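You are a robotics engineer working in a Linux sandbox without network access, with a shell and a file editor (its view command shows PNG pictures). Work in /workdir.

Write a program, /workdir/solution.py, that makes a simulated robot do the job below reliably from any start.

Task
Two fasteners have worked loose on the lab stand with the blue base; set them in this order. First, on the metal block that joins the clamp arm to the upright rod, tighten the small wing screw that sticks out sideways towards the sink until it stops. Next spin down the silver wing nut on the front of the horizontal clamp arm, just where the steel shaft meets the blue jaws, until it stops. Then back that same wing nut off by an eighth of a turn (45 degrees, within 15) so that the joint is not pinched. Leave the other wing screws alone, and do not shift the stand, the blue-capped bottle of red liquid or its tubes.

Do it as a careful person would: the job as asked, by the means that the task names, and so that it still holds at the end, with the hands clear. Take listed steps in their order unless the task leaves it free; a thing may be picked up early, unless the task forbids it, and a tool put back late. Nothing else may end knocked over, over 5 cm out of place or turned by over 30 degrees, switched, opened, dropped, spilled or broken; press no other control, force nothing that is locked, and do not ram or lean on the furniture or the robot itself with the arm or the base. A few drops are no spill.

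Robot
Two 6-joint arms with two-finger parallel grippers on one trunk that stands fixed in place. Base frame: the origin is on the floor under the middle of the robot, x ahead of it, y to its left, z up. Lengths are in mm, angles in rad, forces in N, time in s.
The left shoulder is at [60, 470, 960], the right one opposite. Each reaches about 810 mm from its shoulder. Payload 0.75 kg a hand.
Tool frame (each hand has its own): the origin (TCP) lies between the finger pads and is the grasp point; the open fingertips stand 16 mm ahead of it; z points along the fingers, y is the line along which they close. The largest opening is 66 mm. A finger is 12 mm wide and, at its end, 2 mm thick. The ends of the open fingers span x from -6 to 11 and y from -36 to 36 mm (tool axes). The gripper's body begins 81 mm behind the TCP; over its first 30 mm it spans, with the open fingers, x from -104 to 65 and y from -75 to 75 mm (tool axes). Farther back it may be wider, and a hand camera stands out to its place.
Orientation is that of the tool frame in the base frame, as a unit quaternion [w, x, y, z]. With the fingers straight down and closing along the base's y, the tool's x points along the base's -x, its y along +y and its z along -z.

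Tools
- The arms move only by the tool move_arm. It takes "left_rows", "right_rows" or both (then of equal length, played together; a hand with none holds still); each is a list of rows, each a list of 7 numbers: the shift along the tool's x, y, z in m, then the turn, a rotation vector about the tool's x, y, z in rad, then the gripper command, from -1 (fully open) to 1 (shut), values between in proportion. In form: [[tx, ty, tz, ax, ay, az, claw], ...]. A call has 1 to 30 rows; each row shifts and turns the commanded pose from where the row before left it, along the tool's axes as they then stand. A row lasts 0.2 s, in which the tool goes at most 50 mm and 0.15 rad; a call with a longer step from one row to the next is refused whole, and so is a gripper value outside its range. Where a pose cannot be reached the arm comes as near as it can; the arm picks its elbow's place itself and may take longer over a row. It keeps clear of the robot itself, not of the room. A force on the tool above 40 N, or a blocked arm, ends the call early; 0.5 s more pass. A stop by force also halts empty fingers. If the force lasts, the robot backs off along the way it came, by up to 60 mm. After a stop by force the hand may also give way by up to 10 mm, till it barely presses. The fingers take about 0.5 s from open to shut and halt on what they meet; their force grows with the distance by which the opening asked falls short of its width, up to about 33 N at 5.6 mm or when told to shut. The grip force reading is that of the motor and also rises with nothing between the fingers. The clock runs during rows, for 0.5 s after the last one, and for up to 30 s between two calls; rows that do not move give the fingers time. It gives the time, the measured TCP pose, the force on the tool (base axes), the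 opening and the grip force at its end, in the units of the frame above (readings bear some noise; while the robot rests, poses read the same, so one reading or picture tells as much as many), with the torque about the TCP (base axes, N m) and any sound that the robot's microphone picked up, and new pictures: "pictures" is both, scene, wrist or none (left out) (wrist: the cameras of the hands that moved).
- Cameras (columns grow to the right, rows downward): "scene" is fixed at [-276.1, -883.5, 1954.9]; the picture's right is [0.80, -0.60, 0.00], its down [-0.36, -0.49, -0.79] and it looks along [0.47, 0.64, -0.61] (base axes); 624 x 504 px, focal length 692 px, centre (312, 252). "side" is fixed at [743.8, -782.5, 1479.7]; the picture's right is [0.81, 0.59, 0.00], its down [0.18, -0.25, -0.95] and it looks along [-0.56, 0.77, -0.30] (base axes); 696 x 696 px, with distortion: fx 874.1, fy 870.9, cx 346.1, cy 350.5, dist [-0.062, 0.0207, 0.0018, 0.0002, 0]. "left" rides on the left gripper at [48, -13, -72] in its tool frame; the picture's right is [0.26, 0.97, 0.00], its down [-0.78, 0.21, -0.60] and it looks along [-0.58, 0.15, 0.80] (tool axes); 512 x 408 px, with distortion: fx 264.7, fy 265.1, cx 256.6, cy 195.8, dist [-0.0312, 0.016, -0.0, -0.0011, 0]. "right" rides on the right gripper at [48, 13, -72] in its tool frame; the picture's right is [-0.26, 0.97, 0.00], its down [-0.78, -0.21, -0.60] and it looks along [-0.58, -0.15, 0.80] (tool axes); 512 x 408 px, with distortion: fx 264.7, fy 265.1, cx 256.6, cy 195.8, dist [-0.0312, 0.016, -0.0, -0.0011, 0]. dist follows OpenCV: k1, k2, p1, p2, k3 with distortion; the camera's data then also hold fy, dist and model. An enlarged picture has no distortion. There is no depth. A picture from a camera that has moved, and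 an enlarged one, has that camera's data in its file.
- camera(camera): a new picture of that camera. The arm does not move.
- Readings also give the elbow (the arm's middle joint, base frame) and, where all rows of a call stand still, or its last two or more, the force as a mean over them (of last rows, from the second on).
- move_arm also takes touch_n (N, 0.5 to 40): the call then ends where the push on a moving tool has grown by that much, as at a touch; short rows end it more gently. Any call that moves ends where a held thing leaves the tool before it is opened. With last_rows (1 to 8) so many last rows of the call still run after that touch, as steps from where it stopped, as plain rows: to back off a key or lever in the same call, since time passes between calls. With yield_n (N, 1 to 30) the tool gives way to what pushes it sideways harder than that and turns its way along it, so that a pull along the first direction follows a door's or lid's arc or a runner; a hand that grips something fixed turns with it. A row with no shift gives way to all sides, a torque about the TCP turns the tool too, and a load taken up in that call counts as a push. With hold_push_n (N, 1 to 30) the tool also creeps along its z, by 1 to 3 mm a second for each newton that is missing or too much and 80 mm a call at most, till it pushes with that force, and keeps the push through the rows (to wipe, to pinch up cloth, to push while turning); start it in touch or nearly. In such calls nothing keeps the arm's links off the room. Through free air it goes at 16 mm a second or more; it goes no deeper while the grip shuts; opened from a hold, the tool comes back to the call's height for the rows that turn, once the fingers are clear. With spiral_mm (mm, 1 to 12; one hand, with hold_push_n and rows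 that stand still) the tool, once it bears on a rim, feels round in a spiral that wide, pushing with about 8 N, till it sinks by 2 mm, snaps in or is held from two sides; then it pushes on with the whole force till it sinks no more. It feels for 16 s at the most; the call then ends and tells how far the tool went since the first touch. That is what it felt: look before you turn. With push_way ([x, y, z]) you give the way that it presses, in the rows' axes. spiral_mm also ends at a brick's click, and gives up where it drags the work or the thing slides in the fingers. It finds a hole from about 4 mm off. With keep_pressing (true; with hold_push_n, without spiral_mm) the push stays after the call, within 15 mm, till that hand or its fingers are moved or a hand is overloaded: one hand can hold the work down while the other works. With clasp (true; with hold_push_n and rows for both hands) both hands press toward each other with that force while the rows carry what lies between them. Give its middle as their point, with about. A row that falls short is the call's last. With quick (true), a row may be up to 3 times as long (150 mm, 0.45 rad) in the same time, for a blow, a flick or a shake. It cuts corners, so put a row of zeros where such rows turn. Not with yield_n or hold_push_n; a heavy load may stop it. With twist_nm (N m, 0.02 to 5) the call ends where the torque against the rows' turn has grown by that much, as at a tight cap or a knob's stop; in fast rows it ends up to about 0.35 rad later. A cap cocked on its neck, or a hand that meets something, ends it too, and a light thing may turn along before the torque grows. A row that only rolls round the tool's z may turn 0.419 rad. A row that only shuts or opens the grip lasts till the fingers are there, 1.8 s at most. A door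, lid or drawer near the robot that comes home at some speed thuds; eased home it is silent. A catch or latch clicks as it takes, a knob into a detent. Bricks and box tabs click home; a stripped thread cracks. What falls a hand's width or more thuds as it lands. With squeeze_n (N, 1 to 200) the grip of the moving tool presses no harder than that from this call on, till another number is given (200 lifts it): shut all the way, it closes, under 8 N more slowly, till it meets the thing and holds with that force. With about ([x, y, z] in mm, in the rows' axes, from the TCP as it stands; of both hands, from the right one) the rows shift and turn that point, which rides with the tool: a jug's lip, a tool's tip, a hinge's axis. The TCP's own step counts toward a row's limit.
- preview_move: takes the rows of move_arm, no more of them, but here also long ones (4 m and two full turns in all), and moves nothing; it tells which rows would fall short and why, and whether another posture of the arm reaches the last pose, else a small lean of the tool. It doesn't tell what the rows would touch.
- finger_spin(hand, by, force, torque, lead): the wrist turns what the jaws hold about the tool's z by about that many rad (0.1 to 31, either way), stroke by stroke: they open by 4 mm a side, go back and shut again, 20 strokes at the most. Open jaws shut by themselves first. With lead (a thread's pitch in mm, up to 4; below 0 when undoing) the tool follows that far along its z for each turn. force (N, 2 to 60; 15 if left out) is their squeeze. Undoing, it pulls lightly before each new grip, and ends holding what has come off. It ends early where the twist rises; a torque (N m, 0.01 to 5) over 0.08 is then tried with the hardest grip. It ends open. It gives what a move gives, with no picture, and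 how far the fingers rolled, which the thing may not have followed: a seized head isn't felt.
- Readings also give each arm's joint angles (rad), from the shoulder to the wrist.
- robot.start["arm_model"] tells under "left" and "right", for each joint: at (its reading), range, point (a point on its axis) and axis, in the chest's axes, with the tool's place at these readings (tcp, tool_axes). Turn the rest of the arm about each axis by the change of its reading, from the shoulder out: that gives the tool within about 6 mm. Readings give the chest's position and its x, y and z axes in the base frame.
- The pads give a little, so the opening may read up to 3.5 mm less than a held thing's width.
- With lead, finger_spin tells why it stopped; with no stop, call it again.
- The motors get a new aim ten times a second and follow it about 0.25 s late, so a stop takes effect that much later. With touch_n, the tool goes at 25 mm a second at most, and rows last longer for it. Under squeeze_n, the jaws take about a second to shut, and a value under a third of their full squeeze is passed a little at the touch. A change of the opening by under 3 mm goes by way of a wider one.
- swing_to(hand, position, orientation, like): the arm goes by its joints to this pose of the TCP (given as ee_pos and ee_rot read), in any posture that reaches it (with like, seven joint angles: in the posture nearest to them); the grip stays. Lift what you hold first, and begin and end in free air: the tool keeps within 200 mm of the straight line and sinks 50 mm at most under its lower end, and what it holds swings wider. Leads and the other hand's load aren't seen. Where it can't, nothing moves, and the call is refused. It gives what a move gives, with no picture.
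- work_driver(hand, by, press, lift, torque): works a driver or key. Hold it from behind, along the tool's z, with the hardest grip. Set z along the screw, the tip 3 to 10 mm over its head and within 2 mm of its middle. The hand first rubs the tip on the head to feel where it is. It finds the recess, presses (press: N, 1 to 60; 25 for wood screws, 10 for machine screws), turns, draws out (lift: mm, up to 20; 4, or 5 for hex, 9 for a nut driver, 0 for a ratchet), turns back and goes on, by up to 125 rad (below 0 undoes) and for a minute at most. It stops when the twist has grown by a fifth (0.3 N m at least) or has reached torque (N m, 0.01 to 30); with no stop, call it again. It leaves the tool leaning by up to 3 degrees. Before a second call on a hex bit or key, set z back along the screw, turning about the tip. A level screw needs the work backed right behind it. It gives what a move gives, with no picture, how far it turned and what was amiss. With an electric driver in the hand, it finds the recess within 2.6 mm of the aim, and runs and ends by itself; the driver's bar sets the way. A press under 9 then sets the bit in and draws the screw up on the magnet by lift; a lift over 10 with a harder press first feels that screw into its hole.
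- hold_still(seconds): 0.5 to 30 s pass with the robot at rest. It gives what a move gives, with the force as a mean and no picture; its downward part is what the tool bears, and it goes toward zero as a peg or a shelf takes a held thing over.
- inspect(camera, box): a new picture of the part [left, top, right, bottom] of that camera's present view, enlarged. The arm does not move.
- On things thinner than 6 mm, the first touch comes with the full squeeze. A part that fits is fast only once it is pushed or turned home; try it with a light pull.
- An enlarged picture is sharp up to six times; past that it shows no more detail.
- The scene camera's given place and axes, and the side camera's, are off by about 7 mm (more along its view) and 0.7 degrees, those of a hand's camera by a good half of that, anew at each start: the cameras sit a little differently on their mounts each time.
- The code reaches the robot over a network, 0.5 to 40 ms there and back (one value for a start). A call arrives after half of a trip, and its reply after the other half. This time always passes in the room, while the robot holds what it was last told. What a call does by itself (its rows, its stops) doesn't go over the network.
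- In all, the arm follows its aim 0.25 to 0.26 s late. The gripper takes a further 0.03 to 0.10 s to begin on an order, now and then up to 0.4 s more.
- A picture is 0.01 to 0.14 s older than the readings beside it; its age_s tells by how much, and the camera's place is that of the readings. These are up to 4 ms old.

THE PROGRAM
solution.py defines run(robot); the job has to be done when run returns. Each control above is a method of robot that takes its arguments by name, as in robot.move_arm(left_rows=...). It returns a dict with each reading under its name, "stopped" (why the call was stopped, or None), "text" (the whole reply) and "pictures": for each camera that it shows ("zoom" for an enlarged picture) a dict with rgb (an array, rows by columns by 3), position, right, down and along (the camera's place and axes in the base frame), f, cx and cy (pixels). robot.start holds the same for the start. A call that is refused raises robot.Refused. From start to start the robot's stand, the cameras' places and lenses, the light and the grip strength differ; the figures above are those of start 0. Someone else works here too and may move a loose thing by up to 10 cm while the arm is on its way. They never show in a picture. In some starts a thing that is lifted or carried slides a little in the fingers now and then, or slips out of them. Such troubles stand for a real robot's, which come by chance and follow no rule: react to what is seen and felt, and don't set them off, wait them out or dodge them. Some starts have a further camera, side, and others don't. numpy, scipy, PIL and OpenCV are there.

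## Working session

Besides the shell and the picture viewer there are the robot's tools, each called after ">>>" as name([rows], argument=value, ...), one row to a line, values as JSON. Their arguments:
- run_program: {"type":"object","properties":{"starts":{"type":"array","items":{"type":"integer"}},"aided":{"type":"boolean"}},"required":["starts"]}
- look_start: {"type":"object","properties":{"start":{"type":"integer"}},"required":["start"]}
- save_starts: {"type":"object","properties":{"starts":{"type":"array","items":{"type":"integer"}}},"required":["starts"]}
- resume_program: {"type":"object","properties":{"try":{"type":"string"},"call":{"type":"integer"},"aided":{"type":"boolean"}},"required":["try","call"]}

Start 0 reads:
time: 0.0
left_ee_pos: [300.3, 470.0, 1157.7]
left_ee_rot: [-0.004, 0.002, 1.0, 0.001]
left_ft_force: [-0.3, -0.2, -0.1]
left_moment: [-0.03, -0.02, 0.0]
left_gripper_width: 65.9
left_grip_force: 0.0
left_joint angles: [0.002, -0.335, 0.0, 1.585, -0.002, 1.901, -0.003]
left_elbow: [17.2, 469.9, 1262.9]
right_ee_pos: [300.1, -470.4, 1158.2]
right_ee_rot: [-0.003, 0.0, 1.0, 0.0]
right_ft_force: [0.1, 0.3, -0.8]
right_moment: [-0.01, -0.03, -0.01]
right_gripper_width: 65.9
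right_grip_force: 0.1
right_joint angles: [-0.002, -0.337, 0.0, 1.585, 0.0, 1.901, -0.003]
right_elbow: [17.0, -470.1, 1263.0]
chest position: [0.0, -0.0, 960.1]
chest axes: [[1.0, 0.0, 0.0], [0.0, 1.0, 0.0], [0.0, 0.0, 1.0]]
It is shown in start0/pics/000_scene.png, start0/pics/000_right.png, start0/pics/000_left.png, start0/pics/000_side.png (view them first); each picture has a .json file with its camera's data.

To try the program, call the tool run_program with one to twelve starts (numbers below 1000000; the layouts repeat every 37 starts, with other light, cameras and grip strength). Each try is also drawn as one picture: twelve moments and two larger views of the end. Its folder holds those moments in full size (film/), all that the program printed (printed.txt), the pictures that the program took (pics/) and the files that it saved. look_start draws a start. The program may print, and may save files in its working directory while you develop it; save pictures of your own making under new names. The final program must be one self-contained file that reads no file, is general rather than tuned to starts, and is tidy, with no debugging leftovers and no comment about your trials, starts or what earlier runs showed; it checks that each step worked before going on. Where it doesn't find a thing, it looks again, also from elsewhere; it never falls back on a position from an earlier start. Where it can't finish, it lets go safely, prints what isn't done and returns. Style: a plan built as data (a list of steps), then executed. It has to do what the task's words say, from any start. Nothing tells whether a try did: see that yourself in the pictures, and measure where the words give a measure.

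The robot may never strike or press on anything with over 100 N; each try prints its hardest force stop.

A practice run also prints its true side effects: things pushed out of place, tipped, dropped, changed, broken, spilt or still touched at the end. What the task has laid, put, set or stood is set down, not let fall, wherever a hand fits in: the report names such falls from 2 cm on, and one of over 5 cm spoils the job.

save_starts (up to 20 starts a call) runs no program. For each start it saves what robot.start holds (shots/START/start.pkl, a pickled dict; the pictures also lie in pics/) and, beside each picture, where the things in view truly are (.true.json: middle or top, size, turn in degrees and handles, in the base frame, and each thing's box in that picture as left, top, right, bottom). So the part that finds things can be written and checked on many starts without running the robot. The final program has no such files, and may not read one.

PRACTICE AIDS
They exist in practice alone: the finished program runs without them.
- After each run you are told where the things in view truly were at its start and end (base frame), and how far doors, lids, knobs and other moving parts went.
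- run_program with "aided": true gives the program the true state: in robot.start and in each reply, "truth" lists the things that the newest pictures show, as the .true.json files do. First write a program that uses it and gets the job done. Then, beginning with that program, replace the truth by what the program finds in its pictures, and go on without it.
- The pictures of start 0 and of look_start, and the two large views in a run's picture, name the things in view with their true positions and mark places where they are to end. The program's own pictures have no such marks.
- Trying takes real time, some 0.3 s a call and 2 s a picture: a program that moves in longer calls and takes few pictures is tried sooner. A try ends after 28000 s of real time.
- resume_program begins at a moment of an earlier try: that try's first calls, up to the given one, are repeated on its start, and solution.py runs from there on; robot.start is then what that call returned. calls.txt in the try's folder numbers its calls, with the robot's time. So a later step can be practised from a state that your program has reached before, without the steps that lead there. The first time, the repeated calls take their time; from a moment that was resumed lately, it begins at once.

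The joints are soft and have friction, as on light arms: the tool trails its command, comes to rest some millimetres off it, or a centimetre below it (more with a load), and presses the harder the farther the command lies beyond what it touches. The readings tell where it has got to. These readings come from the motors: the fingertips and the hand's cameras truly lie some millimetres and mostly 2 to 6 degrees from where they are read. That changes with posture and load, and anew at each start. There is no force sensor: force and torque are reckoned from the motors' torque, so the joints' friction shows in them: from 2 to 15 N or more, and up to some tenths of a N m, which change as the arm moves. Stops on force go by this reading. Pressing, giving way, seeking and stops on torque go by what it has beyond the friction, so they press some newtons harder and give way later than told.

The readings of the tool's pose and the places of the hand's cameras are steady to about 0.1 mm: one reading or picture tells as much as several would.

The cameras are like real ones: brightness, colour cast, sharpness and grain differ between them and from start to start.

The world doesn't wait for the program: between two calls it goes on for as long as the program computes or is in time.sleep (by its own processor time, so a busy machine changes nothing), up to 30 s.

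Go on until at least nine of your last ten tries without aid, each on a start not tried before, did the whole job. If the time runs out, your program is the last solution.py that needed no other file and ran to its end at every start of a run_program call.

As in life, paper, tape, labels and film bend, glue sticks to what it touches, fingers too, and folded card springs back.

```bash
cd /workdir; ls -laR . | head -50; cat start0/pics/*.json; python3 -V; nproc; free -g
```

```text
.:
total 16
drwxr-xr-x  4 agent agent 4096 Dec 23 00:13 .
drwxr-xr-x 22 root  root  4096 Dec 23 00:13 ..
drwxr-xr-x  2 agent agent 4096 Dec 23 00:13 pics
drwxr-xr-x  3 agent agent 4096 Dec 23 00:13 start0

./pics:
total 8
drwxr-xr-x 2 agent agent 4096 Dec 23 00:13 .
drwxr-xr-x 4 agent agent 4096 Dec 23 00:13 ..

./start0:
total 12
drwxr-xr-x 3 agent agent 4096 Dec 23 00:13 .
drwxr-xr-x 4 agent agent 4096 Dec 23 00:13 ..
drwxr-xr-x 2 agent agent 4096 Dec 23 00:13 pics

./start0/pics:
total 1736
drwxr-xr-x 2 agent agent   4096 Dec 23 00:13 .
drwxr-xr-x 3 agent agent   4096 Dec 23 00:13 ..
-rw-r--r-- 1 agent agent    269 Jan  1  1970 000_left.json
-rw-r--r-- 1 agent agent 253843 Jan  1  1970 000_left.png
-rw-r--r-- 1 agent agent    273 Jan  1  1970 000_right.json
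-rw-r--r-- 1 agent agent 287080 Jan  1  1970 000_right.png
-rw-r--r-- 1 agent agent    198 Jan  1  1970 000_scene.json
-rw-r--r-- 1 agent agent 523551 Jan  1  1970 000_scene.png
-rw-r--r-- 1 agent agent    270 Jan  1  1970 000_side.json
-rw-r--r-- 1 agent agent 682680 Jan  1  1970 000_side.png
{"position": [251.9, 457.1, 1231.7], "right": [-0.2529, 0.9674, 0.0033], "down": [0.781, 0.2022, 0.591], "along": [0.5711, 0.152, -0.8067], "f": 264.7, "cx": 256.6, "cy": 195.8, "fy": 265.1, "dist": [-0.0312, 0.016, -0.0, -0.0011, 0], "model": "radial", "age_s": 0.032}{"position": [252.5, -457.4, 1230.6], "right": [0.2559, 0.9667, -0.0027], "down": [0.7785, -0.2044, 0.5934], "along": [0.573, -0.1539, -0.805], "f": 264.7, "cx": 256.6, "cy": 195.8, "fy": 265.1, "dist": [-0.0312, 0.016, -0.0, -0.0011, 0], "model": "radial", "age_s": 0.048}{"position": [-276.1, -883.5, 1954.9], "right": [0.8032, -0.5957, 0.0], "down": [-0.3636, -0.4902, -0.7922], "along": [0.4719, 0.6363, -0.6103], "f": 692.4, "cx": 312.0, "cy": 252.0, "age_s": 0.088}{"position": [743.8, -782.5, 1479.7], "right": [0.8066, 0.5912, 0.0], "down": [0.1803, -0.246, -0.9524], "along": [-0.563, 0.7681, -0.305], "f": 874.1, "cx": 346.1, "cy": 350.5, "fy": 870.9, "dist": [-0.062, 0.0207, 0.0018, 0.0002, 0], "model": "radial", "age_s": 0.033}Python 3.13.15
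2
               total        used        free      shared  buff/cache   available
Mem:               3           0           3           0           0           3
Swap:              0           0           0
```

View /workdir/start0/pics/000_scene.png

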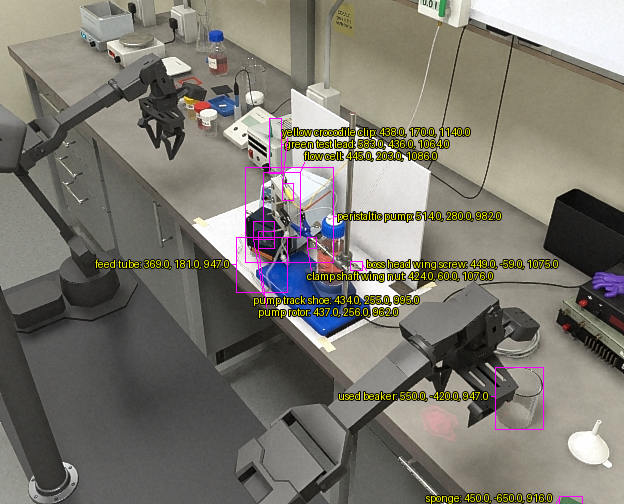

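View /workdir/start0/pics/000_side.png

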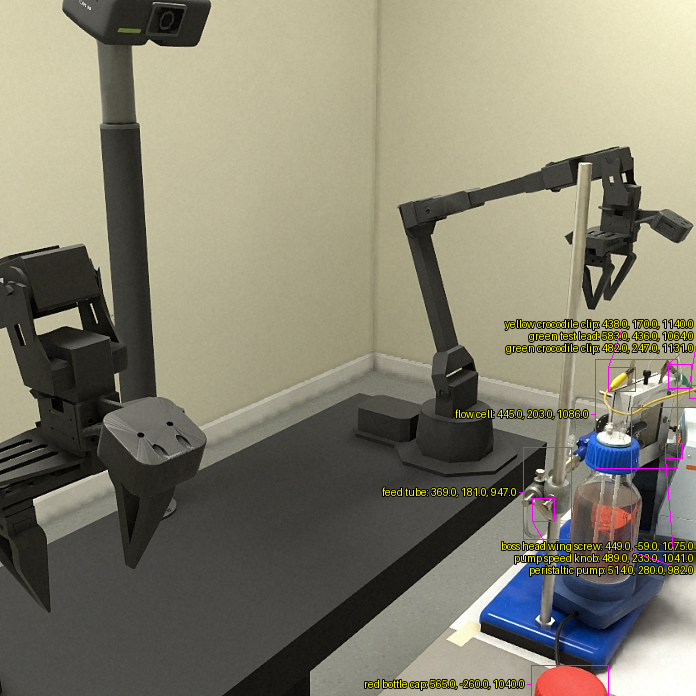

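View /workdir/start0/pics/000_right.png

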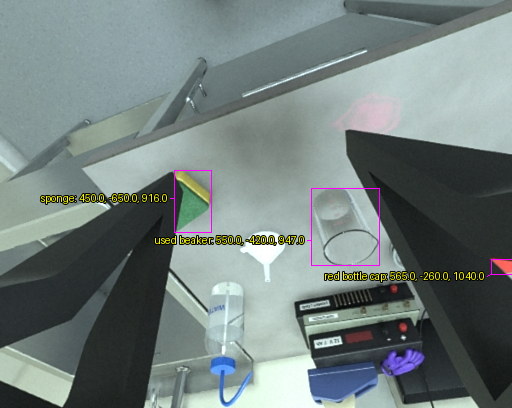

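View /workdir/start0/pics/000_left.png

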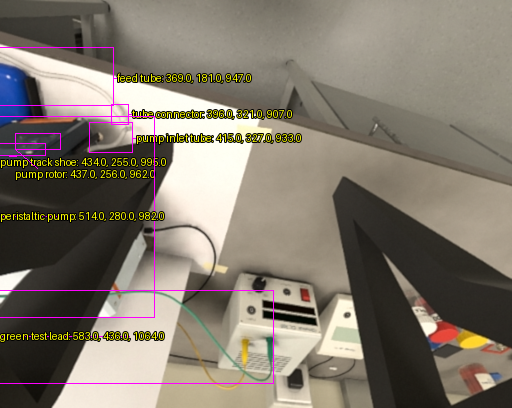

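>>> save_starts(starts=[0,1,2,3,4,5,6,7,8,9,10,11,12,13,14,15,16,17,18,19])

```text
shots/0: start.pkl, pics/000_scene.true.json, pics/000_right.true.json, pics/000_left.true.json, pics/000_side.true.json
shots/1: start.pkl, pics/000_scene.true.json, pics/000_right.true.json, pics/000_left.true.json, pics/000_side.true.json
shots/2: start.pkl, pics/000_scene.true.json, pics/000_right.true.json, pics/000_left.true.json, pics/000_side.true.json
shots/3: start.pkl, pics/000_scene.true.json, pics/000_right.true.json, pics/000_left.true.json, pics/000_side.true.json
shots/4: start.pkl, pics/000_scene.true.json, pics/000_right.true.json, pics/000_left.true.json, pics/000_side.true.json
shots/5: start.pkl, pics/000_scene.true.json, pics/000_right.true.json, pics/000_left.true.json, pics/000_side.true.json
shots/6: start.pkl, pics/000_scene.true.json, pics/000_right.true.json, pics/000_left.true.json, pics/000_side.true.json
shots/7: start.pkl, pics/000_scene.true.json, pics/000_right.true.json, pics/000_left.true.json, pics/000_side.true.json
shots/8: start.pkl, pics/000_scene.true.json, pics/000_right.true.json, pics/000_left.true.json, pics/000_side.true.json
shots/9: start.pkl, pics/000_scene.true.json, pics/000_right.true.json, pics/000_left.true.json, pics/000_side.true.json
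shots/10: start.pkl, pics/000_scene.true.json, pics/000_right.true.json, pics/000_left.true.json, pics/000_side.true.json
shots/11: start.pkl, pics/000_scene.true.json, pics/000_right.true.json, pics/000_left.true.json, pics/000_side.true.json
shots/12: start.pkl, pics/000_scene.true.json, pics/000_right.true.json, pics/000_left.true.json, pics/000_side.true.json
shots/13: start.pkl, pics/000_scene.true.json, pics/000_right.true.json, pics/000_left.true.json, pics/000_side.true.json
shots/14: start.pkl, pics/000_scene.true.json, pics/000_right.true.json, pics/000_left.true.json, pics/000_side.true.json
shots/15: start.pkl, pics/000_scene.true.json, pics/000_right.true.json, pics/000_left.true.json, pics/000_side.true.json
shots/16: start.pkl, pics/000_scene.true.json, pics/000_right.true.json, pics/000_left.true.json, pics/000_side.true.json
shots/17: start.pkl, pics/000_scene.true.json, pics/000_right.true.json, pics/000_left.true.json, pics/000_side.true.json
shots/18: start.pkl, pics/000_scene.true.json, pics/000_right.true.json, pics/000_left.true.json, pics/000_side.true.json
shots/19: start.pkl, pics/000_scene.true.json, pics/000_right.true.json, pics/000_left.true.json, pics/000_side.true.json
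```

>>> save_starts(starts=[20,21,22,23,24,25,26,27,28,29,30,31,32,33,34,35,36,37,38,74])

```text
shots/20: start.pkl, pics/000_scene.true.json, pics/000_right.true.json, pics/000_left.true.json, pics/000_side.true.json
shots/21: start.pkl, pics/000_scene.true.json, pics/000_right.true.json, pics/000_left.true.json, pics/000_side.true.json
shots/22: start.pkl, pics/000_scene.true.json, pics/000_right.true.json, pics/000_left.true.json, pics/000_side.true.json
shots/23: start.pkl, pics/000_scene.true.json, pics/000_right.true.json, pics/000_left.true.json, pics/000_side.true.json
shots/24: start.pkl, pics/000_scene.true.json, pics/000_right.true.json, pics/000_left.true.json, pics/000_side.true.json
shots/25: start.pkl, pics/000_scene.true.json, pics/000_right.true.json, pics/000_left.true.json, pics/000_side.true.json
shots/26: start.pkl, pics/000_scene.true.json, pics/000_right.true.json, pics/000_left.true.json, pics/000_side.true.json
shots/27: start.pkl, pics/000_scene.true.json, pics/000_right.true.json, pics/000_left.true.json, pics/000_side.true.json
shots/28: start.pkl, pics/000_scene.true.json, pics/000_right.true.json, pics/000_left.true.json, pics/000_side.true.json
shots/29: start.pkl, pics/000_scene.true.json, pics/000_right.true.json, pics/000_left.true.json, pics/000_side.true.json
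shots/30: start.pkl, pics/000_scene.true.json, pics/000_right.true.json, pics/000_left.true.json, pics/000_side.true.json
shots/31: start.pkl, pics/000_scene.true.json, pics/000_right.true.json, pics/000_left.true.json, pics/000_side.true.json
shots/32: start.pkl, pics/000_scene.true.json, pics/000_right.true.json, pics/000_left.true.json, pics/000_side.true.json
shots/33: start.pkl, pics/000_scene.true.json, pics/000_right.true.json, pics/000_left.true.json, pics/000_side.true.json
shots/34: start.pkl, pics/000_scene.true.json, pics/000_right.true.json, pics/000_left.true.json, pics/000_side.true.json
shots/35: start.pkl, pics/000_scene.true.json, pics/000_right.true.json, pics/000_left.true.json, pics/000_side.true.json
shots/36: start.pkl, pics/000_scene.true.json, pics/000_right.true.json, pics/000_left.true.json, pics/000_side.true.json
shots/37: start.pkl, pics/000_scene.true.json, pics/000_right.true.json, pics/000_left.true.json, pics/000_side.true.json
shots/38: start.pkl, pics/000_scene.true.json, pics/000_right.true.json, pics/000_left.true.json, pics/000_side.true.json
shots/74: start.pkl, pics/000_scene.true.json, pics/000_right.true.json, pics/000_left.true.json, pics/000_side.true.json
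```

```bash
cd /workdir; ls shots/0 shots/0/pics; cat shots/0/pics/000_scene.true.json; echo; python3 -c "
import pickle
s=pickle.load(open('shots/0/start.pkl','rb'))
for k,v in s.items():
    if k!='pictures': print(k,':',v)
for k,v in s['pictures'].items(): print(k,{a:(b if a!='rgb' else b.shape) for a,b in v.items()})
"; pip list 2>/dev/null
```

```text
shots/0:
pics
start.pkl

shots/0/pics:
000_left.json
000_left.png
000_left.true.json
000_right.json
000_right.png
000_right.true.json
000_scene.json
000_scene.png
000_scene.true.json
000_side.json
000_side.png
000_side.true.json
{"time_s": 0.0, "things": [{"name": "boss head wing screw", "centre": [449.0, -59.0, 1075.0], "handles": [[449.0, -61.0, 1075.0]], "moves": "turns", "axis": [0.02, -1.0, 0.0], "pivot": [449.0, -39.0, 1075.0], "now": 50.0, "shut_open": [0.0, 180.0], "box": [350, 261, 362, 270]}, {"name": "clamp shaft wing nut", "centre": [424.0, 60.0, 1076.0], "handles": [[422.0, 60.0, 1076.0]], "moves": "turns", "axis": [-1.0, -0.02, 0.0], "pivot": [426.0, 60.0, 1076.0], "now": 100.0, "shut_open": [0.0, 180.0], "box": [307, 237, 316, 248]}, {"name": "green crocodile clip", "centre": [482.0, 247.0, 1131.0], "size": [38.0, 25.0, 36.0], "yaw": -89.0, "tilt": 0, "foot_top_z": [1113.0, 1149.0]}, {"name": "pump inlet tube", "centre": [415.0, 327.0, 933.0], "corners": [[427.0, 306.0, 954.0], [410.0, 335.0, 915.0], [405.0, 335.0, 930.0], [427.0, 306.0, 954.0]], "top_z": 954.0}, {"name": "green test lead", "centre": [583.0, 436.0, 1064.0], "corners": [[678.0, 599.0, 1057.0], [678.0, 599.0, 1057.0], [491.0, 264.0, 1115.0], [491.0, 264.0, 1115.0]], "top_z": 1115.0, "box": [269, 118, 281, 173]}, {"name": "pump track shoe", "centre": [434.0, 255.0, 995.0], "moves": "slides", "axis": [0.0, 0.0, 1.0], "now": -0.0, "shut_open":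 [0.0, 6.0], "box": [253, 221, 274, 239]}, {"name": "tube connector", "centre": [396.0, 321.0, 907.0], "size": [11.0, 10.0, 20.0], "yaw": -53.0, "tilt": 88, "foot_top_z": [899.0, 915.0]}, {"name": "flow cell", "centre": [445.0, 203.0, 1086.0], "size": [105.0, 74.0, 146.0], "yaw": -89.0, "tilt": 0, "foot_top_z": [1013.0, 1159.0], "box": [263, 172, 300, 237]}, {"name": "pump rotor", "centre": [437.0, 256.0, 962.0], "moves": "turns", "axis": [0.96, 0.29, 0.0], "pivot": [440.0, 257.0, 962.0], "now": -0.0, "shut_open": [0.0, 360.0], "box": [258, 231, 274, 248]}, {"name": "pump speed knob", "centre": [489.0, 233.0, 1041.0], "handles": [[487.0, 233.0, 1041.0]], "moves": "turns", "axis": [0.93, 0.29, -0.21], "pivot": [497.0, 236.0, 1039.0], "now": 124.1, "shut_open": [0.0, 270.0]}, {"name": "used beaker", "centre": [550.0, -420.0, 947.0], "size": [75.0, 71.0, 95.0], "yaw": -90.0, "tilt": 0, "foot_top_z": [900.0, 995.0], "box": [495, 367, 543, 429]}, {"name": "yellow crocodile clip", "centre": [438.0, 170.0, 1140.0], "size": [48.0, 17.0, 20.0], "yaw": -89.0, "tilt": 0, "foot_top_z": [1130.0, 1150.0], "box": [282, 183, 293, 200]}, {"name": "sponge", "centre": [450.0, -650.0, 916.0], "corners": [[493.0, -682.0, 903.0], [463.0, -598.0, 903.0], [407.0, -618.0, 917.0], [437.0, -702.0, 929.0]], "top_z": 932.0, "box": [559, 496, 582, 504]}, {"name": "peristaltic pump", "centre": [514.0, 280.0, 982.0], "size": [124.0, 205.0, 164.0], "yaw": -73.0, "tilt": 0, "foot_top_z": [900.0, 1064.0], "box": [245, 167, 333, 262]}, {"name": "red bottle cap", "centre": [565.0, -260.0, 1040.0], "size": [54.0, 51.0, 26.0], "yaw": -175.0, "tilt": 0, "foot_top_z": [1027.0, 1052.0]}, {"name": "feed tube", "centre": [369.0, 181.0, 947.0], "corners": [[401.0, 123.0, 1061.0], [386.0, 313.0, 907.0], [380.0, 308.0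, 906.0], [354.0, 120.0, 950.0]], "top_z": 1061.0, "box": [236, 237, 287, 292]}]}
stopped : None
text : time: 0.0
left_ee_pos: [300.3, 470.0, 1157.7]
left_ee_rot: [-0.004, 0.002, 1.0, 0.001]
left_ft_force: [-0.3, -0.2, -0.1]
left_moment: [-0.03, -0.02, 0.0]
left_gripper_width: 65.9
left_grip_force: 0.0
left_joint angles: [0.002, -0.335, 0.0, 1.585, -0.002, 1.901, -0.003]
left_elbow: [17.2, 469.9, 1262.9]
right_ee_pos: [300.1, -470.4, 1158.2]
right_ee_rot: [-0.003, 0.0, 1.0, 0.0]
right_ft_force: [0.1, 0.3, -0.8]
right_moment: [-0.01, -0.03, -0.01]
right_gripper_width: 65.9
right_grip_force: 0.1
right_joint angles: [-0.002, -0.337, 0.0, 1.585, 0.0, 1.901, -0.003]
right_elbow: [17.0, -470.1, 1263.0]
chest position: [0.0, -0.0, 960.1]
chest axes: [[1.0, 0.0, 0.0], [0.0, 1.0, 0.0], [0.0, 0.0, 1.0]]
time : 0.0
left_ee_pos : [300.3, 470.0, 1157.7]
left_ee_rot : [-0.004, 0.002, 1.0, 0.001]
left_ft_force : [-0.3, -0.2, -0.1]
left_moment : [-0.03, -0.02, 0.0]
left_gripper_width : 65.9
left_grip_force : 0.0
left_joint angles : [0.002, -0.335, 0.0, 1.585, -0.002, 1.901, -0.003]
left_elbow : [17.2, 469.9, 1262.9]
right_ee_pos : [300.1, -470.4, 1158.2]
right_ee_rot : [-0.003, 0.0, 1.0, 0.0]
right_ft_force : [0.1, 0.3, -0.8]
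right_moment : [-0.01, -0.03, -0.01]
right_gripper_width : 65.9
right_grip_force : 0.1
right_joint angles : [-0.002, -0.337, 0.0, 1.585, 0.0, 1.901, -0.003]
right_elbow : [17.0, -470.1, 1263.0]
chest position : [0.0, -0.0, 960.1]
chest axes : [[1.0, 0.0, 0.0], [0.0, 1.0, 0.0], [0.0, 0.0, 1.0]]
arm_model : {'left': {'at': [0.00122, -0.3358, 0.0, 1.58546, -0.00209, 1.90119, -0.00367], 'range': [[-3.05433, 3.05433], [-1.81514, 1.22173], [0.0, 0.0], [0.03491, 3.10669], [-3.05433, 3.05433], [-1.8326, 2.19911], [-3.05433, 3.05433]], 'point': [[60.0, 470.0, -48.1], [60.0, 470.0, 0.0], [60.0, 470.0, 0.0], [17.4, 470.1, 302.9], [207.2, 469.8, 366.0], [302.1, 469.7, 397.5], [301.1, 469.9, 292.8]], 'axis': [[0.0, 0.0, -1.0], [0.0012, 1.0, 0.0], [0.0, 0.0, 0.0], [0.0012, 1.0, 0.0], [-0.9489, 0.0011, -0.3155], [0.0005, 1.0, 0.002], [0.0094, -0.002, 1.0]], 'slides': [False, False, False, False, False, False, False], 'tcp': [300.3, 470.1, 197.8], 'tool_axes': [[-1.0, 0.0034, 0.0087], [0.0034, 1.0, 0.002], [-0.0086, 0.002, -1.0]]}, 'right': {'at': [-0.00175, -0.33737, 0.0, 1.58476, -0.0007, 1.90049, -0.00262], 'range': [[-3.05433, 3.05433], [-1.81514, 1.22173], [0.0, 0.0], [0.03491, 3.10669], [-3.05433, 3.05433], [-1.8326, 2.19911], [-3.05433, 3.05433]], 'point': [[60.0, -470.0, -48.0], [60.0, -470.0, 0.0], [60.0, -470.0, 0.0], [16.9, -469.9, 302.8], [206.5, -470.3, 366.4], [301.4, -470.4, 398.1], [300.7, -470.5, 293.4]], 'axis': [[0.0, 0.0, 1.0], [0.0017, 1.0, 0.0], [0.0, 0.0, 0.0], [0.0017, 1.0, 0.0], [0.9482, -0.0016, 0.3178], [0.0019, 1.0, -0.0006], [-0.0064, -0.0006, -1.0]], 'slides': [False, False, False, False, False, False, False], 'tcp': [300.2, -470.5, 198.4], 'tool_axes': [[-1.0, 0.0001, 0.0056], [0.0001, 1.0, -0.0006], [-0.0056, -0.0006, -1.0]]}}
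scene {'position': array([-276.1, -883.5, 1954.9]), 'right': array([ 0.8032, -0.5957,  0.    ]), 'down': array([-0.3636, -0.4902, -0.7922]), 'along': array([ 0.4719,  0.6363, -0.6103]), 'f': 692.4, 'cx': 312.0, 'cy': 252.0, 'age_s': 0.088, 'rgb': (504, 624, 3)}
right {'position': array([ 252.5, -457.4, 1230.6]), 'right': array([ 0.2559,  0.9667, -0.0027]), 'down': array([ 0.7785, -0.2044,  0.5934]), 'along': array([ 0.573 , -0.1539, -0.805 ]), 'f': 264.7, 'cx': 256.6, 'cy': 195.8, 'fy': 265.1, 'dist': array([-0.0312,  0.016 , -0.    , -0.0011,  0.    ]), 'model': 'radial', 'age_s': 0.048, 'rgb': (408, 512, 3)}
left {'position': array([ 251.9,  457.1, 1231.7]), 'right': array([-0.2529,  0.9674,  0.0033]), 'down': array([0.781 , 0.2022, 0.591 ]), 'along': array([ 0.5711,  0.152 , -0.8067]), 'f': 264.7, 'cx': 256.6, 'cy': 195.8, 'fy': 265.1, 'dist': array([-0.0312,  0.016 , -0.    , -0.0011,  0.    ]), 'model': 'radial', 'age_s': 0.032, 'rgb': (408, 512, 3)}
side {'position': array([ 743.8, -782.5, 1479.7]), 'right': array([0.8066, 0.5912, 0.    ]), 'down': array([ 0.1803, -0.246 , -0.9524]), 'along': array([-0.563 ,  0.7681, -0.305 ]), 'f': 874.1, 'cx': 346.1, 'cy': 350.5, 'fy': 870.9, 'dist': array([-0.062 ,  0.0207,  0.0018,  0.0002,  0.    ]), 'model': 'radial', 'age_s': 0.033, 'rgb': (696, 696, 3)}
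```

```bash
cd /workdir; cat > tab.py <<'E'
import json,glob,pickle,os
import numpy as np
for s in sorted(int(x) for x in os.listdir('shots')):
    T={}
    for f in glob.glob(f'shots/{s}/pics/*.true.json'):
        for t in json.load(open(f))['things']: T[t['name']]=t
    st=pickle.load(open(f'shots/{s}/start.pkl','rb'))
    a=T['boss head wing screw'];b=T['clamp shaft wing nut']
    print(s,a['pivot'],a['axis'],a['now'],a['shut_open'],'|',b['pivot'],b['axis'],b['now'],b['shut_open'],'|',list(st['pictures']), st['pictures']['scene']['position'],st['chest position'],T['red bottle cap']['centre'],T['used beaker']['centre'],T['used beaker']['foot_top_z'])
E
python3 tab.py
```

```text
0 [449.0, -39.0, 1075.0] [0.02, -1.0, 0.0] 50.0 [0.0, 180.0] | [426.0, 60.0, 1076.0] [-1.0, -0.02, 0.0] 100.0 [0.0, 180.0] | ['scene', 'right', 'left', 'side'] [-276.1 -883.5 1954.9] [0.0, -0.0, 960.1] [565.0, -260.0, 1040.0] [550.0, -420.0, 947.0] [900.0, 995.0]Traceback (most recent call last):
  File "/workdir/tab.py", line 9, in <module>
    print(s,a['pivot'],a['axis'],a['now'],a['shut_open'],'|',b['pivot'],b['axis'],b['now'],b['shut_open'],'|',list(st['pictures']), st['pictures']['scene']['position'],st['chest position'],T['red bottle cap']['centre'],T['used beaker']['centre'],T['used beaker']['foot_top_z'])
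                                                                                                                                                                                             ~^^^^^^^^^^^^^^^^^^
KeyError: 'red bottle cap'
```

```bash
cd /workdir; sed -i "s/T\['red bottle cap'\]\['centre'\],T\['used beaker'\]\['centre'\],T\['used beaker'\]\['foot_top_z'\]/T.get('red bottle cap',{}).get('centre'),T.get('used beaker',{}).get('centre')/; s/list(st\['pictures'\])/len(st['pictures'])/" tab.py; python3 tab.py
```

```text
0 [449.0, -39.0, 1075.0] [0.02, -1.0, 0.0] 50.0 [0.0, 180.0] | [426.0, 60.0, 1076.0] [-1.0, -0.02, 0.0] 100.0 [0.0, 180.0] | 4 [-276.1 -883.5 1954.9] [0.0, -0.0, 960.1] [565.0, -260.0, 1040.0] [550.0, -420.0, 947.0]
1 [499.0, 11.0, 1075.0] [0.02, -1.0, 0.0] 50.0 [0.0, 180.0] | [476.0, 110.0, 1076.0] [-1.0, -0.02, 0.0] 100.0 [0.0, 180.0] | 4 [-216.3  441.4 1822.3] [0.0, 0.1, 960.0] None None
2 [449.0, 11.0, 1075.0] [0.02, -1.0, 0.0] 50.0 [0.0, 180.0] | [426.0, 110.0, 1076.0] [-1.0, -0.02, 0.0] 100.0 [0.0, 180.0] | 4 [ 845.5  -65.5 2005.5] [-0.1, -0.1, 959.8] None None
3 [449.0, -39.0, 1075.0] [0.02, -1.0, 0.0] 50.0 [0.0, 180.0] | [426.0, 60.0, 1076.0] [-1.0, -0.02, 0.0] 100.0 [0.0, 180.0] | 4 [ 887.1 -192.6 1948.4] [0.0, -0.0, 959.9] [565.0, -260.0, 1040.0] [550.0, -420.0, 947.0]
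4 [499.0, 11.0, 1075.0] [0.02, -1.0, 0.0] 50.0 [0.0, 180.0] | [476.0, 110.0, 1076.0] [-1.0, -0.02, 0.0] 100.0 [0.0, 180.0] | 4 [ 957.4 -468.5 1786.6] [-0.0, 0.1, 960.1] None [600.0, -370.0, 947.0]
5 [449.0, 11.0, 1075.0] [0.02, -1.0, 0.0] 50.0 [0.0, 180.0] | [426.0, 110.0, 1076.0] [-1.0, -0.02, 0.0] 100.0 [0.0, 180.0] | 4 [-430.8  702.4 2016.3] [0.2, -0.1, 960.0] None None
6 [449.0, -39.0, 1075.0] [0.02, -1.0, 0.0] 50.0 [0.0, 180.0] | [426.0, 60.0, 1076.0] [-1.0, -0.02, 0.0] 100.0 [0.0, 180.0] | 4 [ 932.7 -255.4 1883.4] [-0.1, -0.0, 959.9] [565.0, -260.0, 1040.0] [550.0, -420.0, 947.0]
7 [499.0, 11.0, 1075.0] [0.02, -1.0, 0.0] 50.0 [0.0, 180.0] | [476.0, 110.0, 1076.0] [-1.0, -0.02, 0.0] 100.0 [0.0, 180.0] | 4 [ 888.   156.6 1998.7] [-0.1, 0.1, 960.1] None None
8 [449.0, 11.0, 1075.0] [0.02, -1.0, 0.0] 50.0 [0.0, 180.0] | [426.0, 110.0, 1076.0] [-1.0, -0.02, 0.0] 100.0 [0.0, 180.0] | 4 [ 103.1 -754.3 1735.3] [-0.0, -0.1, 960.1] None None
9 [449.0, -39.0, 1075.0] [0.02, -1.0, 0.0] 50.0 [0.0, 180.0] | [426.0, 60.0, 1076.0] [-1.0, -0.02, 0.0] 100.0 [0.0, 180.0] | 4 [ 861.6  270.3 1941.2] [0.1, 0.1, 959.8] [565.0, -260.0, 1040.0] [550.0, -420.0, 947.0]
10 [499.0, 11.0, 1075.0] [0.02, -1.0, 0.0] 50.0 [0.0, 180.0] | [476.0, 110.0, 1076.0] [-1.0, -0.02, 0.0] 100.0 [0.0, 180.0] | 4 [ 785.6 -638.5 1774.1] [0.1, 0.1, 959.9] None None
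11 [449.0, 11.0, 1075.0] [0.02, -1.0, 0.0] 50.0 [0.0, 180.0] | [426.0, 110.0, 1076.0] [-1.0, -0.02, 0.0] 100.0 [0.0, 180.0] | 4 [ 927.2 -230.  1902.4] [-0.0, 0.1, 960.0] None None
12 [449.0, -39.0, 1075.0] [0.02, -1.0, 0.0] 50.0 [0.0, 180.0] | [426.0, 60.0, 1076.0] [-1.0, -0.02, 0.0] 100.0 [0.0, 180.0] | 4 [ -94.6  537.5 1879.7] [0.1, -0.0, 959.9] [565.0, -260.0, 1040.0] [550.0, -420.0, 947.0]
13 [499.0, 11.0, 1075.0] [0.02, -1.0, 0.0] 50.0 [0.0, 180.0] | [476.0, 110.0, 1076.0] [-1.0, -0.02, 0.0] 100.0 [0.0, 180.0] | 4 [ 841.3  234.8 2011.7] [-0.1, 0.2, 959.9] None None
14 [449.0, 11.0, 1075.0] [0.02, -1.0, 0.0] 50.0 [0.0, 180.0] | [426.0, 110.0, 1076.0] [-1.0, -0.02, 0.0] 100.0 [0.0, 180.0] | 4 [  33.2 -950.5 2054.9] [0.1, -0.1, 959.9] None [550.0, -370.0, 947.0]
15 [449.0, -39.0, 1075.0] [0.02, -1.0, 0.0] 50.0 [0.0, 180.0] | [426.0, 60.0, 1076.0] [-1.0, -0.02, 0.0] 100.0 [0.0, 180.0] | 4 [ 814.2  210.  1998. ] [-0.1, 0.1, 959.9] [565.0, -260.0, 1040.0] [550.0, -420.0, 947.0]
16 [499.0, 11.0, 1075.0] [0.02, -1.0, 0.0] 50.0 [0.0, 180.0] | [476.0, 110.0, 1076.0] [-1.0, -0.02, 0.0] 100.0 [0.0, 180.0] | 4 [ 4.0000e-01 -6.6720e+02  1.7808e+03] [0.0, -0.1, 960.1] None None
17 [449.0, 11.0, 1075.0] [0.02, -1.0, 0.0] 50.0 [0.0, 180.0] | [426.0, 110.0, 1076.0] [-1.0, -0.02, 0.0] 100.0 [0.0, 180.0] | 4 [ 843.2  -46.8 2009.1] [0.0, 0.1, 959.9] None None
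18 [449.0, -39.0, 1075.0] [0.02, -1.0, 0.0] 50.0 [0.0, 180.0] | [426.0, 60.0, 1076.0] [-1.0, -0.02, 0.0] 100.0 [0.0, 180.0] | 4 [ 906.3  -89.6 1953.1] [-0.1, -0.1, 959.9] [565.0, -260.0, 1040.0] [550.0, -420.0, 947.0]
19 [499.0, 11.0, 1075.0] [0.02, -1.0, 0.0] 50.0 [0.0, 180.0] | [476.0, 110.0, 1076.0] [-1.0, -0.02, 0.0] 100.0 [0.0, 180.0] | 4 [ 952.3  -39.4 1964.7] [0.1, 0.0, 960.1] None None
20 [449.0, 11.0, 1075.0] [0.02, -1.0, 0.0] 50.0 [0.0, 180.0] | [426.0, 110.0, 1076.0] [-1.0, -0.02, 0.0] 100.0 [0.0, 180.0] | 4 [ 821.3 -627.2 1703.6] [-0.1, -0.1, 960.0] None None
21 [499.0, 11.0, 1075.0] [0.02, -1.0, 0.0] 50.0 [0.0, 180.0] | [476.0, 110.0, 1076.0] [-1.0, -0.02, 0.0] 100.0 [0.0, 180.0] | 4 [ 913.  -522.5 1783. ] [0.1, -0.0, 960.1] None None
22 [449.0, 11.0, 1075.0] [0.02, -1.0, 0.0] 50.0 [0.0, 180.0] | [426.0, 110.0, 1076.0] [-1.0, -0.02, 0.0] 100.0 [0.0, 180.0] | 4 [ 899.3   32.2 1963.2] [-0.0, 0.1, 960.1] None None
23 [449.0, 11.0, 1075.0] [0.02, -1.0, 0.0] 50.0 [0.0, 180.0] | [426.0, 110.0, 1076.0] [-1.0, -0.02, 0.0] 100.0 [0.0, 180.0] | 4 [-326.8 -913.9 1866.9] [-0.1, 0.0, 960.0] None None
24 [449.0, 11.0, 1075.0] [0.02, -1.0, 0.0] 50.0 [0.0, 180.0] | [426.0, 110.0, 1076.0] [-1.0, -0.02, 0.0] 100.0 [0.0, 180.0] | 4 [ 818.7  324.3 1952.8] [0.1, 0.0, 960.0] None None
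25 [449.0, 11.0, 1075.0] [0.02, -1.0, 0.0] 50.0 [0.0, 180.0] | [426.0, 110.0, 1076.0] [-1.0, -0.02, 0.0] 100.0 [0.0, 180.0] | 4 [ 797.6  252.7 1994.2] [0.1, -0.0, 960.0] None None
26 [449.0, 11.0, 1075.0] [0.02, -1.0, 0.0] 50.0 [0.0, 180.0] | [426.0, 110.0, 1076.0] [-1.0, -0.02, 0.0] 100.0 [0.0, 180.0] | 4 [ 896.4  421.5 1827.8] [0.0, -0.0, 959.9] None None
27 [449.0, 11.0, 1075.0] [0.02, -1.0, 0.0] 50.0 [0.0, 180.0] | [426.0, 110.0, 1076.0] [-1.0, -0.02, 0.0] 100.0 [0.0, 180.0] | 4 [ 805.1  259.3 1990.8] [0.0, -0.1, 959.9] None None
28 [449.0, 11.0, 1075.0] [0.02, -1.0, 0.0] 50.0 [0.0, 180.0] | [426.0, 110.0, 1076.0] [-1.0, -0.02, 0.0] 100.0 [0.0, 180.0] | 4 [ 869.   160.1 1976.4] [0.1, -0.2, 960.1] None None
29 [449.0, 11.0, 1075.0] [0.02, -1.0, 0.0] 50.0 [0.0, 180.0] | [426.0, 110.0, 1076.0] [-1.0, -0.02, 0.0] 100.0 [0.0, 180.0] | 4 [ 773.2 -343.7 1973.7] [0.1, 0.0, 960.0] None None
30 [449.0, 11.0, 1075.0] [0.02, -1.0, 0.0] 50.0 [0.0, 180.0] | [426.0, 110.0, 1076.0] [-1.0, -0.02, 0.0] 100.0 [0.0, 180.0] | 4 [ 788.5 -582.2 1788.5] [-0.1, -0.1, 960.0] None None
31 [449.0, 11.0, 1075.0] [0.02, -1.0, 0.0] 50.0 [0.0, 180.0] | [426.0, 110.0, 1076.0] [-1.0, -0.02, 0.0] 100.0 [0.0, 180.0] | 4 [-329.8 -779.7 2028. ] [-0.1, 0.0, 960.0] None [550.0, -370.0, 947.0]
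32 [449.0, 11.0, 1075.0] [0.02, -1.0, 0.0] 50.0 [0.0, 180.0] | [426.0, 110.0, 1076.0] [-1.0, -0.02, 0.0] 100.0 [0.0, 180.0] | 4 [ 871.7  -19.  1987.1] [-0.1, -0.1, 960.0] None None
33 [449.0, 11.0, 1075.0] [0.02, -1.0, 0.0] 50.0 [0.0, 180.0] | [426.0, 110.0, 1076.0] [-1.0, -0.02, 0.0] 100.0 [0.0, 180.0] | 4 [ 172.   664.1 1878.1] [-0.0, 0.0, 959.8] None None
34 [449.0, 11.0, 1075.0] [0.02, -1.0, 0.0] 50.0 [0.0, 180.0] | [426.0, 110.0, 1076.0] [-1.0, -0.02, 0.0] 100.0 [0.0, 180.0] | 4 [ 884.4 -311.1 1906.4] [-0.1, 0.1, 959.9] None [550.0, -370.0, 947.0]
35 [449.0, 11.0, 1075.0] [0.02, -1.0, 0.0] 50.0 [0.0, 180.0] | [426.0, 110.0, 1076.0] [-1.0, -0.02, 0.0] 100.0 [0.0, 180.0] | 4 [ 910.5  354.8 1862.2] [-0.0, 0.1, 960.2] None None
36 [449.0, 11.0, 1075.0] [0.02, -1.0, 0.0] 50.0 [0.0, 180.0] | [426.0, 110.0, 1076.0] [-1.0, -0.02, 0.0] 100.0 [0.0, 180.0] | 4 [ -24.6 -587.4 1877.2] [0.2, -0.1, 959.9] None None
37 [449.0, -39.0, 1075.0] [0.02, -1.0, 0.0] 50.0 [0.0, 180.0] | [426.0, 60.0, 1076.0] [-1.0, -0.02, 0.0] 100.0 [0.0, 180.0] | 4 [ 860.9 -111.5 1985.7] [-0.0, -0.0, 960.0] [565.0, -260.0, 1040.0] [550.0, -420.0, 947.0]
38 [499.0, 11.0, 1075.0] [0.02, -1.0, 0.0] 50.0 [0.0, 180.0] | [476.0, 110.0, 1076.0] [-1.0, -0.02, 0.0] 100.0 [0.0, 180.0] | 4 [-286.9  808.4 1992.6] [0.0, 0.1, 959.9] None None
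74 [449.0, -39.0, 1075.0] [0.02, -1.0, 0.0] 50.0 [0.0, 180.0] | [426.0, 60.0, 1076.0] [-1.0, -0.02, 0.0] 100.0 [0.0, 180.0] | 4 [ 979.6  -91.9 1882.3] [0.1, 0.1, 960.1] [565.0, -260.0, 1040.0] [550.0, -420.0, 947.0]
```

```bash
cd /workdir; mkdir -p v; cat > mont.py <<'E'
import sys,cv2,numpy as np
def mont(ims,cols,out,size=None,labels=None):
    if size is None: size=(ims[0].shape[1],ims[0].shape[0])
    ims=[cv2.resize(i,size,interpolation=cv2.INTER_AREA if i.shape[1]>size[0] else cv2.INTER_CUBIC) for i in ims]
    if labels:
        for i,l in zip(ims,labels): cv2.putText(i,str(l),(4,16),0,0.5,(0,255,255),1)
    while len(ims)%cols: ims.append(np.zeros_like(ims[0]))
    cv2.imwrite(out,np.vstack([np.hstack(ims[i:i+cols]) for i in range(0,len(ims),cols)]))
if __name__=='__main__':
    out=sys.argv[1];cols=int(sys.argv[2]);w=int(sys.argv[3])
    ims=[cv2.imread(f) for f in sys.argv[4:]]
    mont(ims,cols,out,(w,int(w*ims[0].shape[0]/ims[0].shape[1])),[f[-28:] for f in sys.argv[4:]])
E
python3 mont.py v/a.png 3 624 shots/{1,2,3,4,5,8,10,12,16}/pics/000_scene.png;python3 mont.py v/b.png 4 450 shots/{1,2,3,4,5,8,10,12,16,17,18,19}/pics/000_side.png
```

```text
(no output)
```

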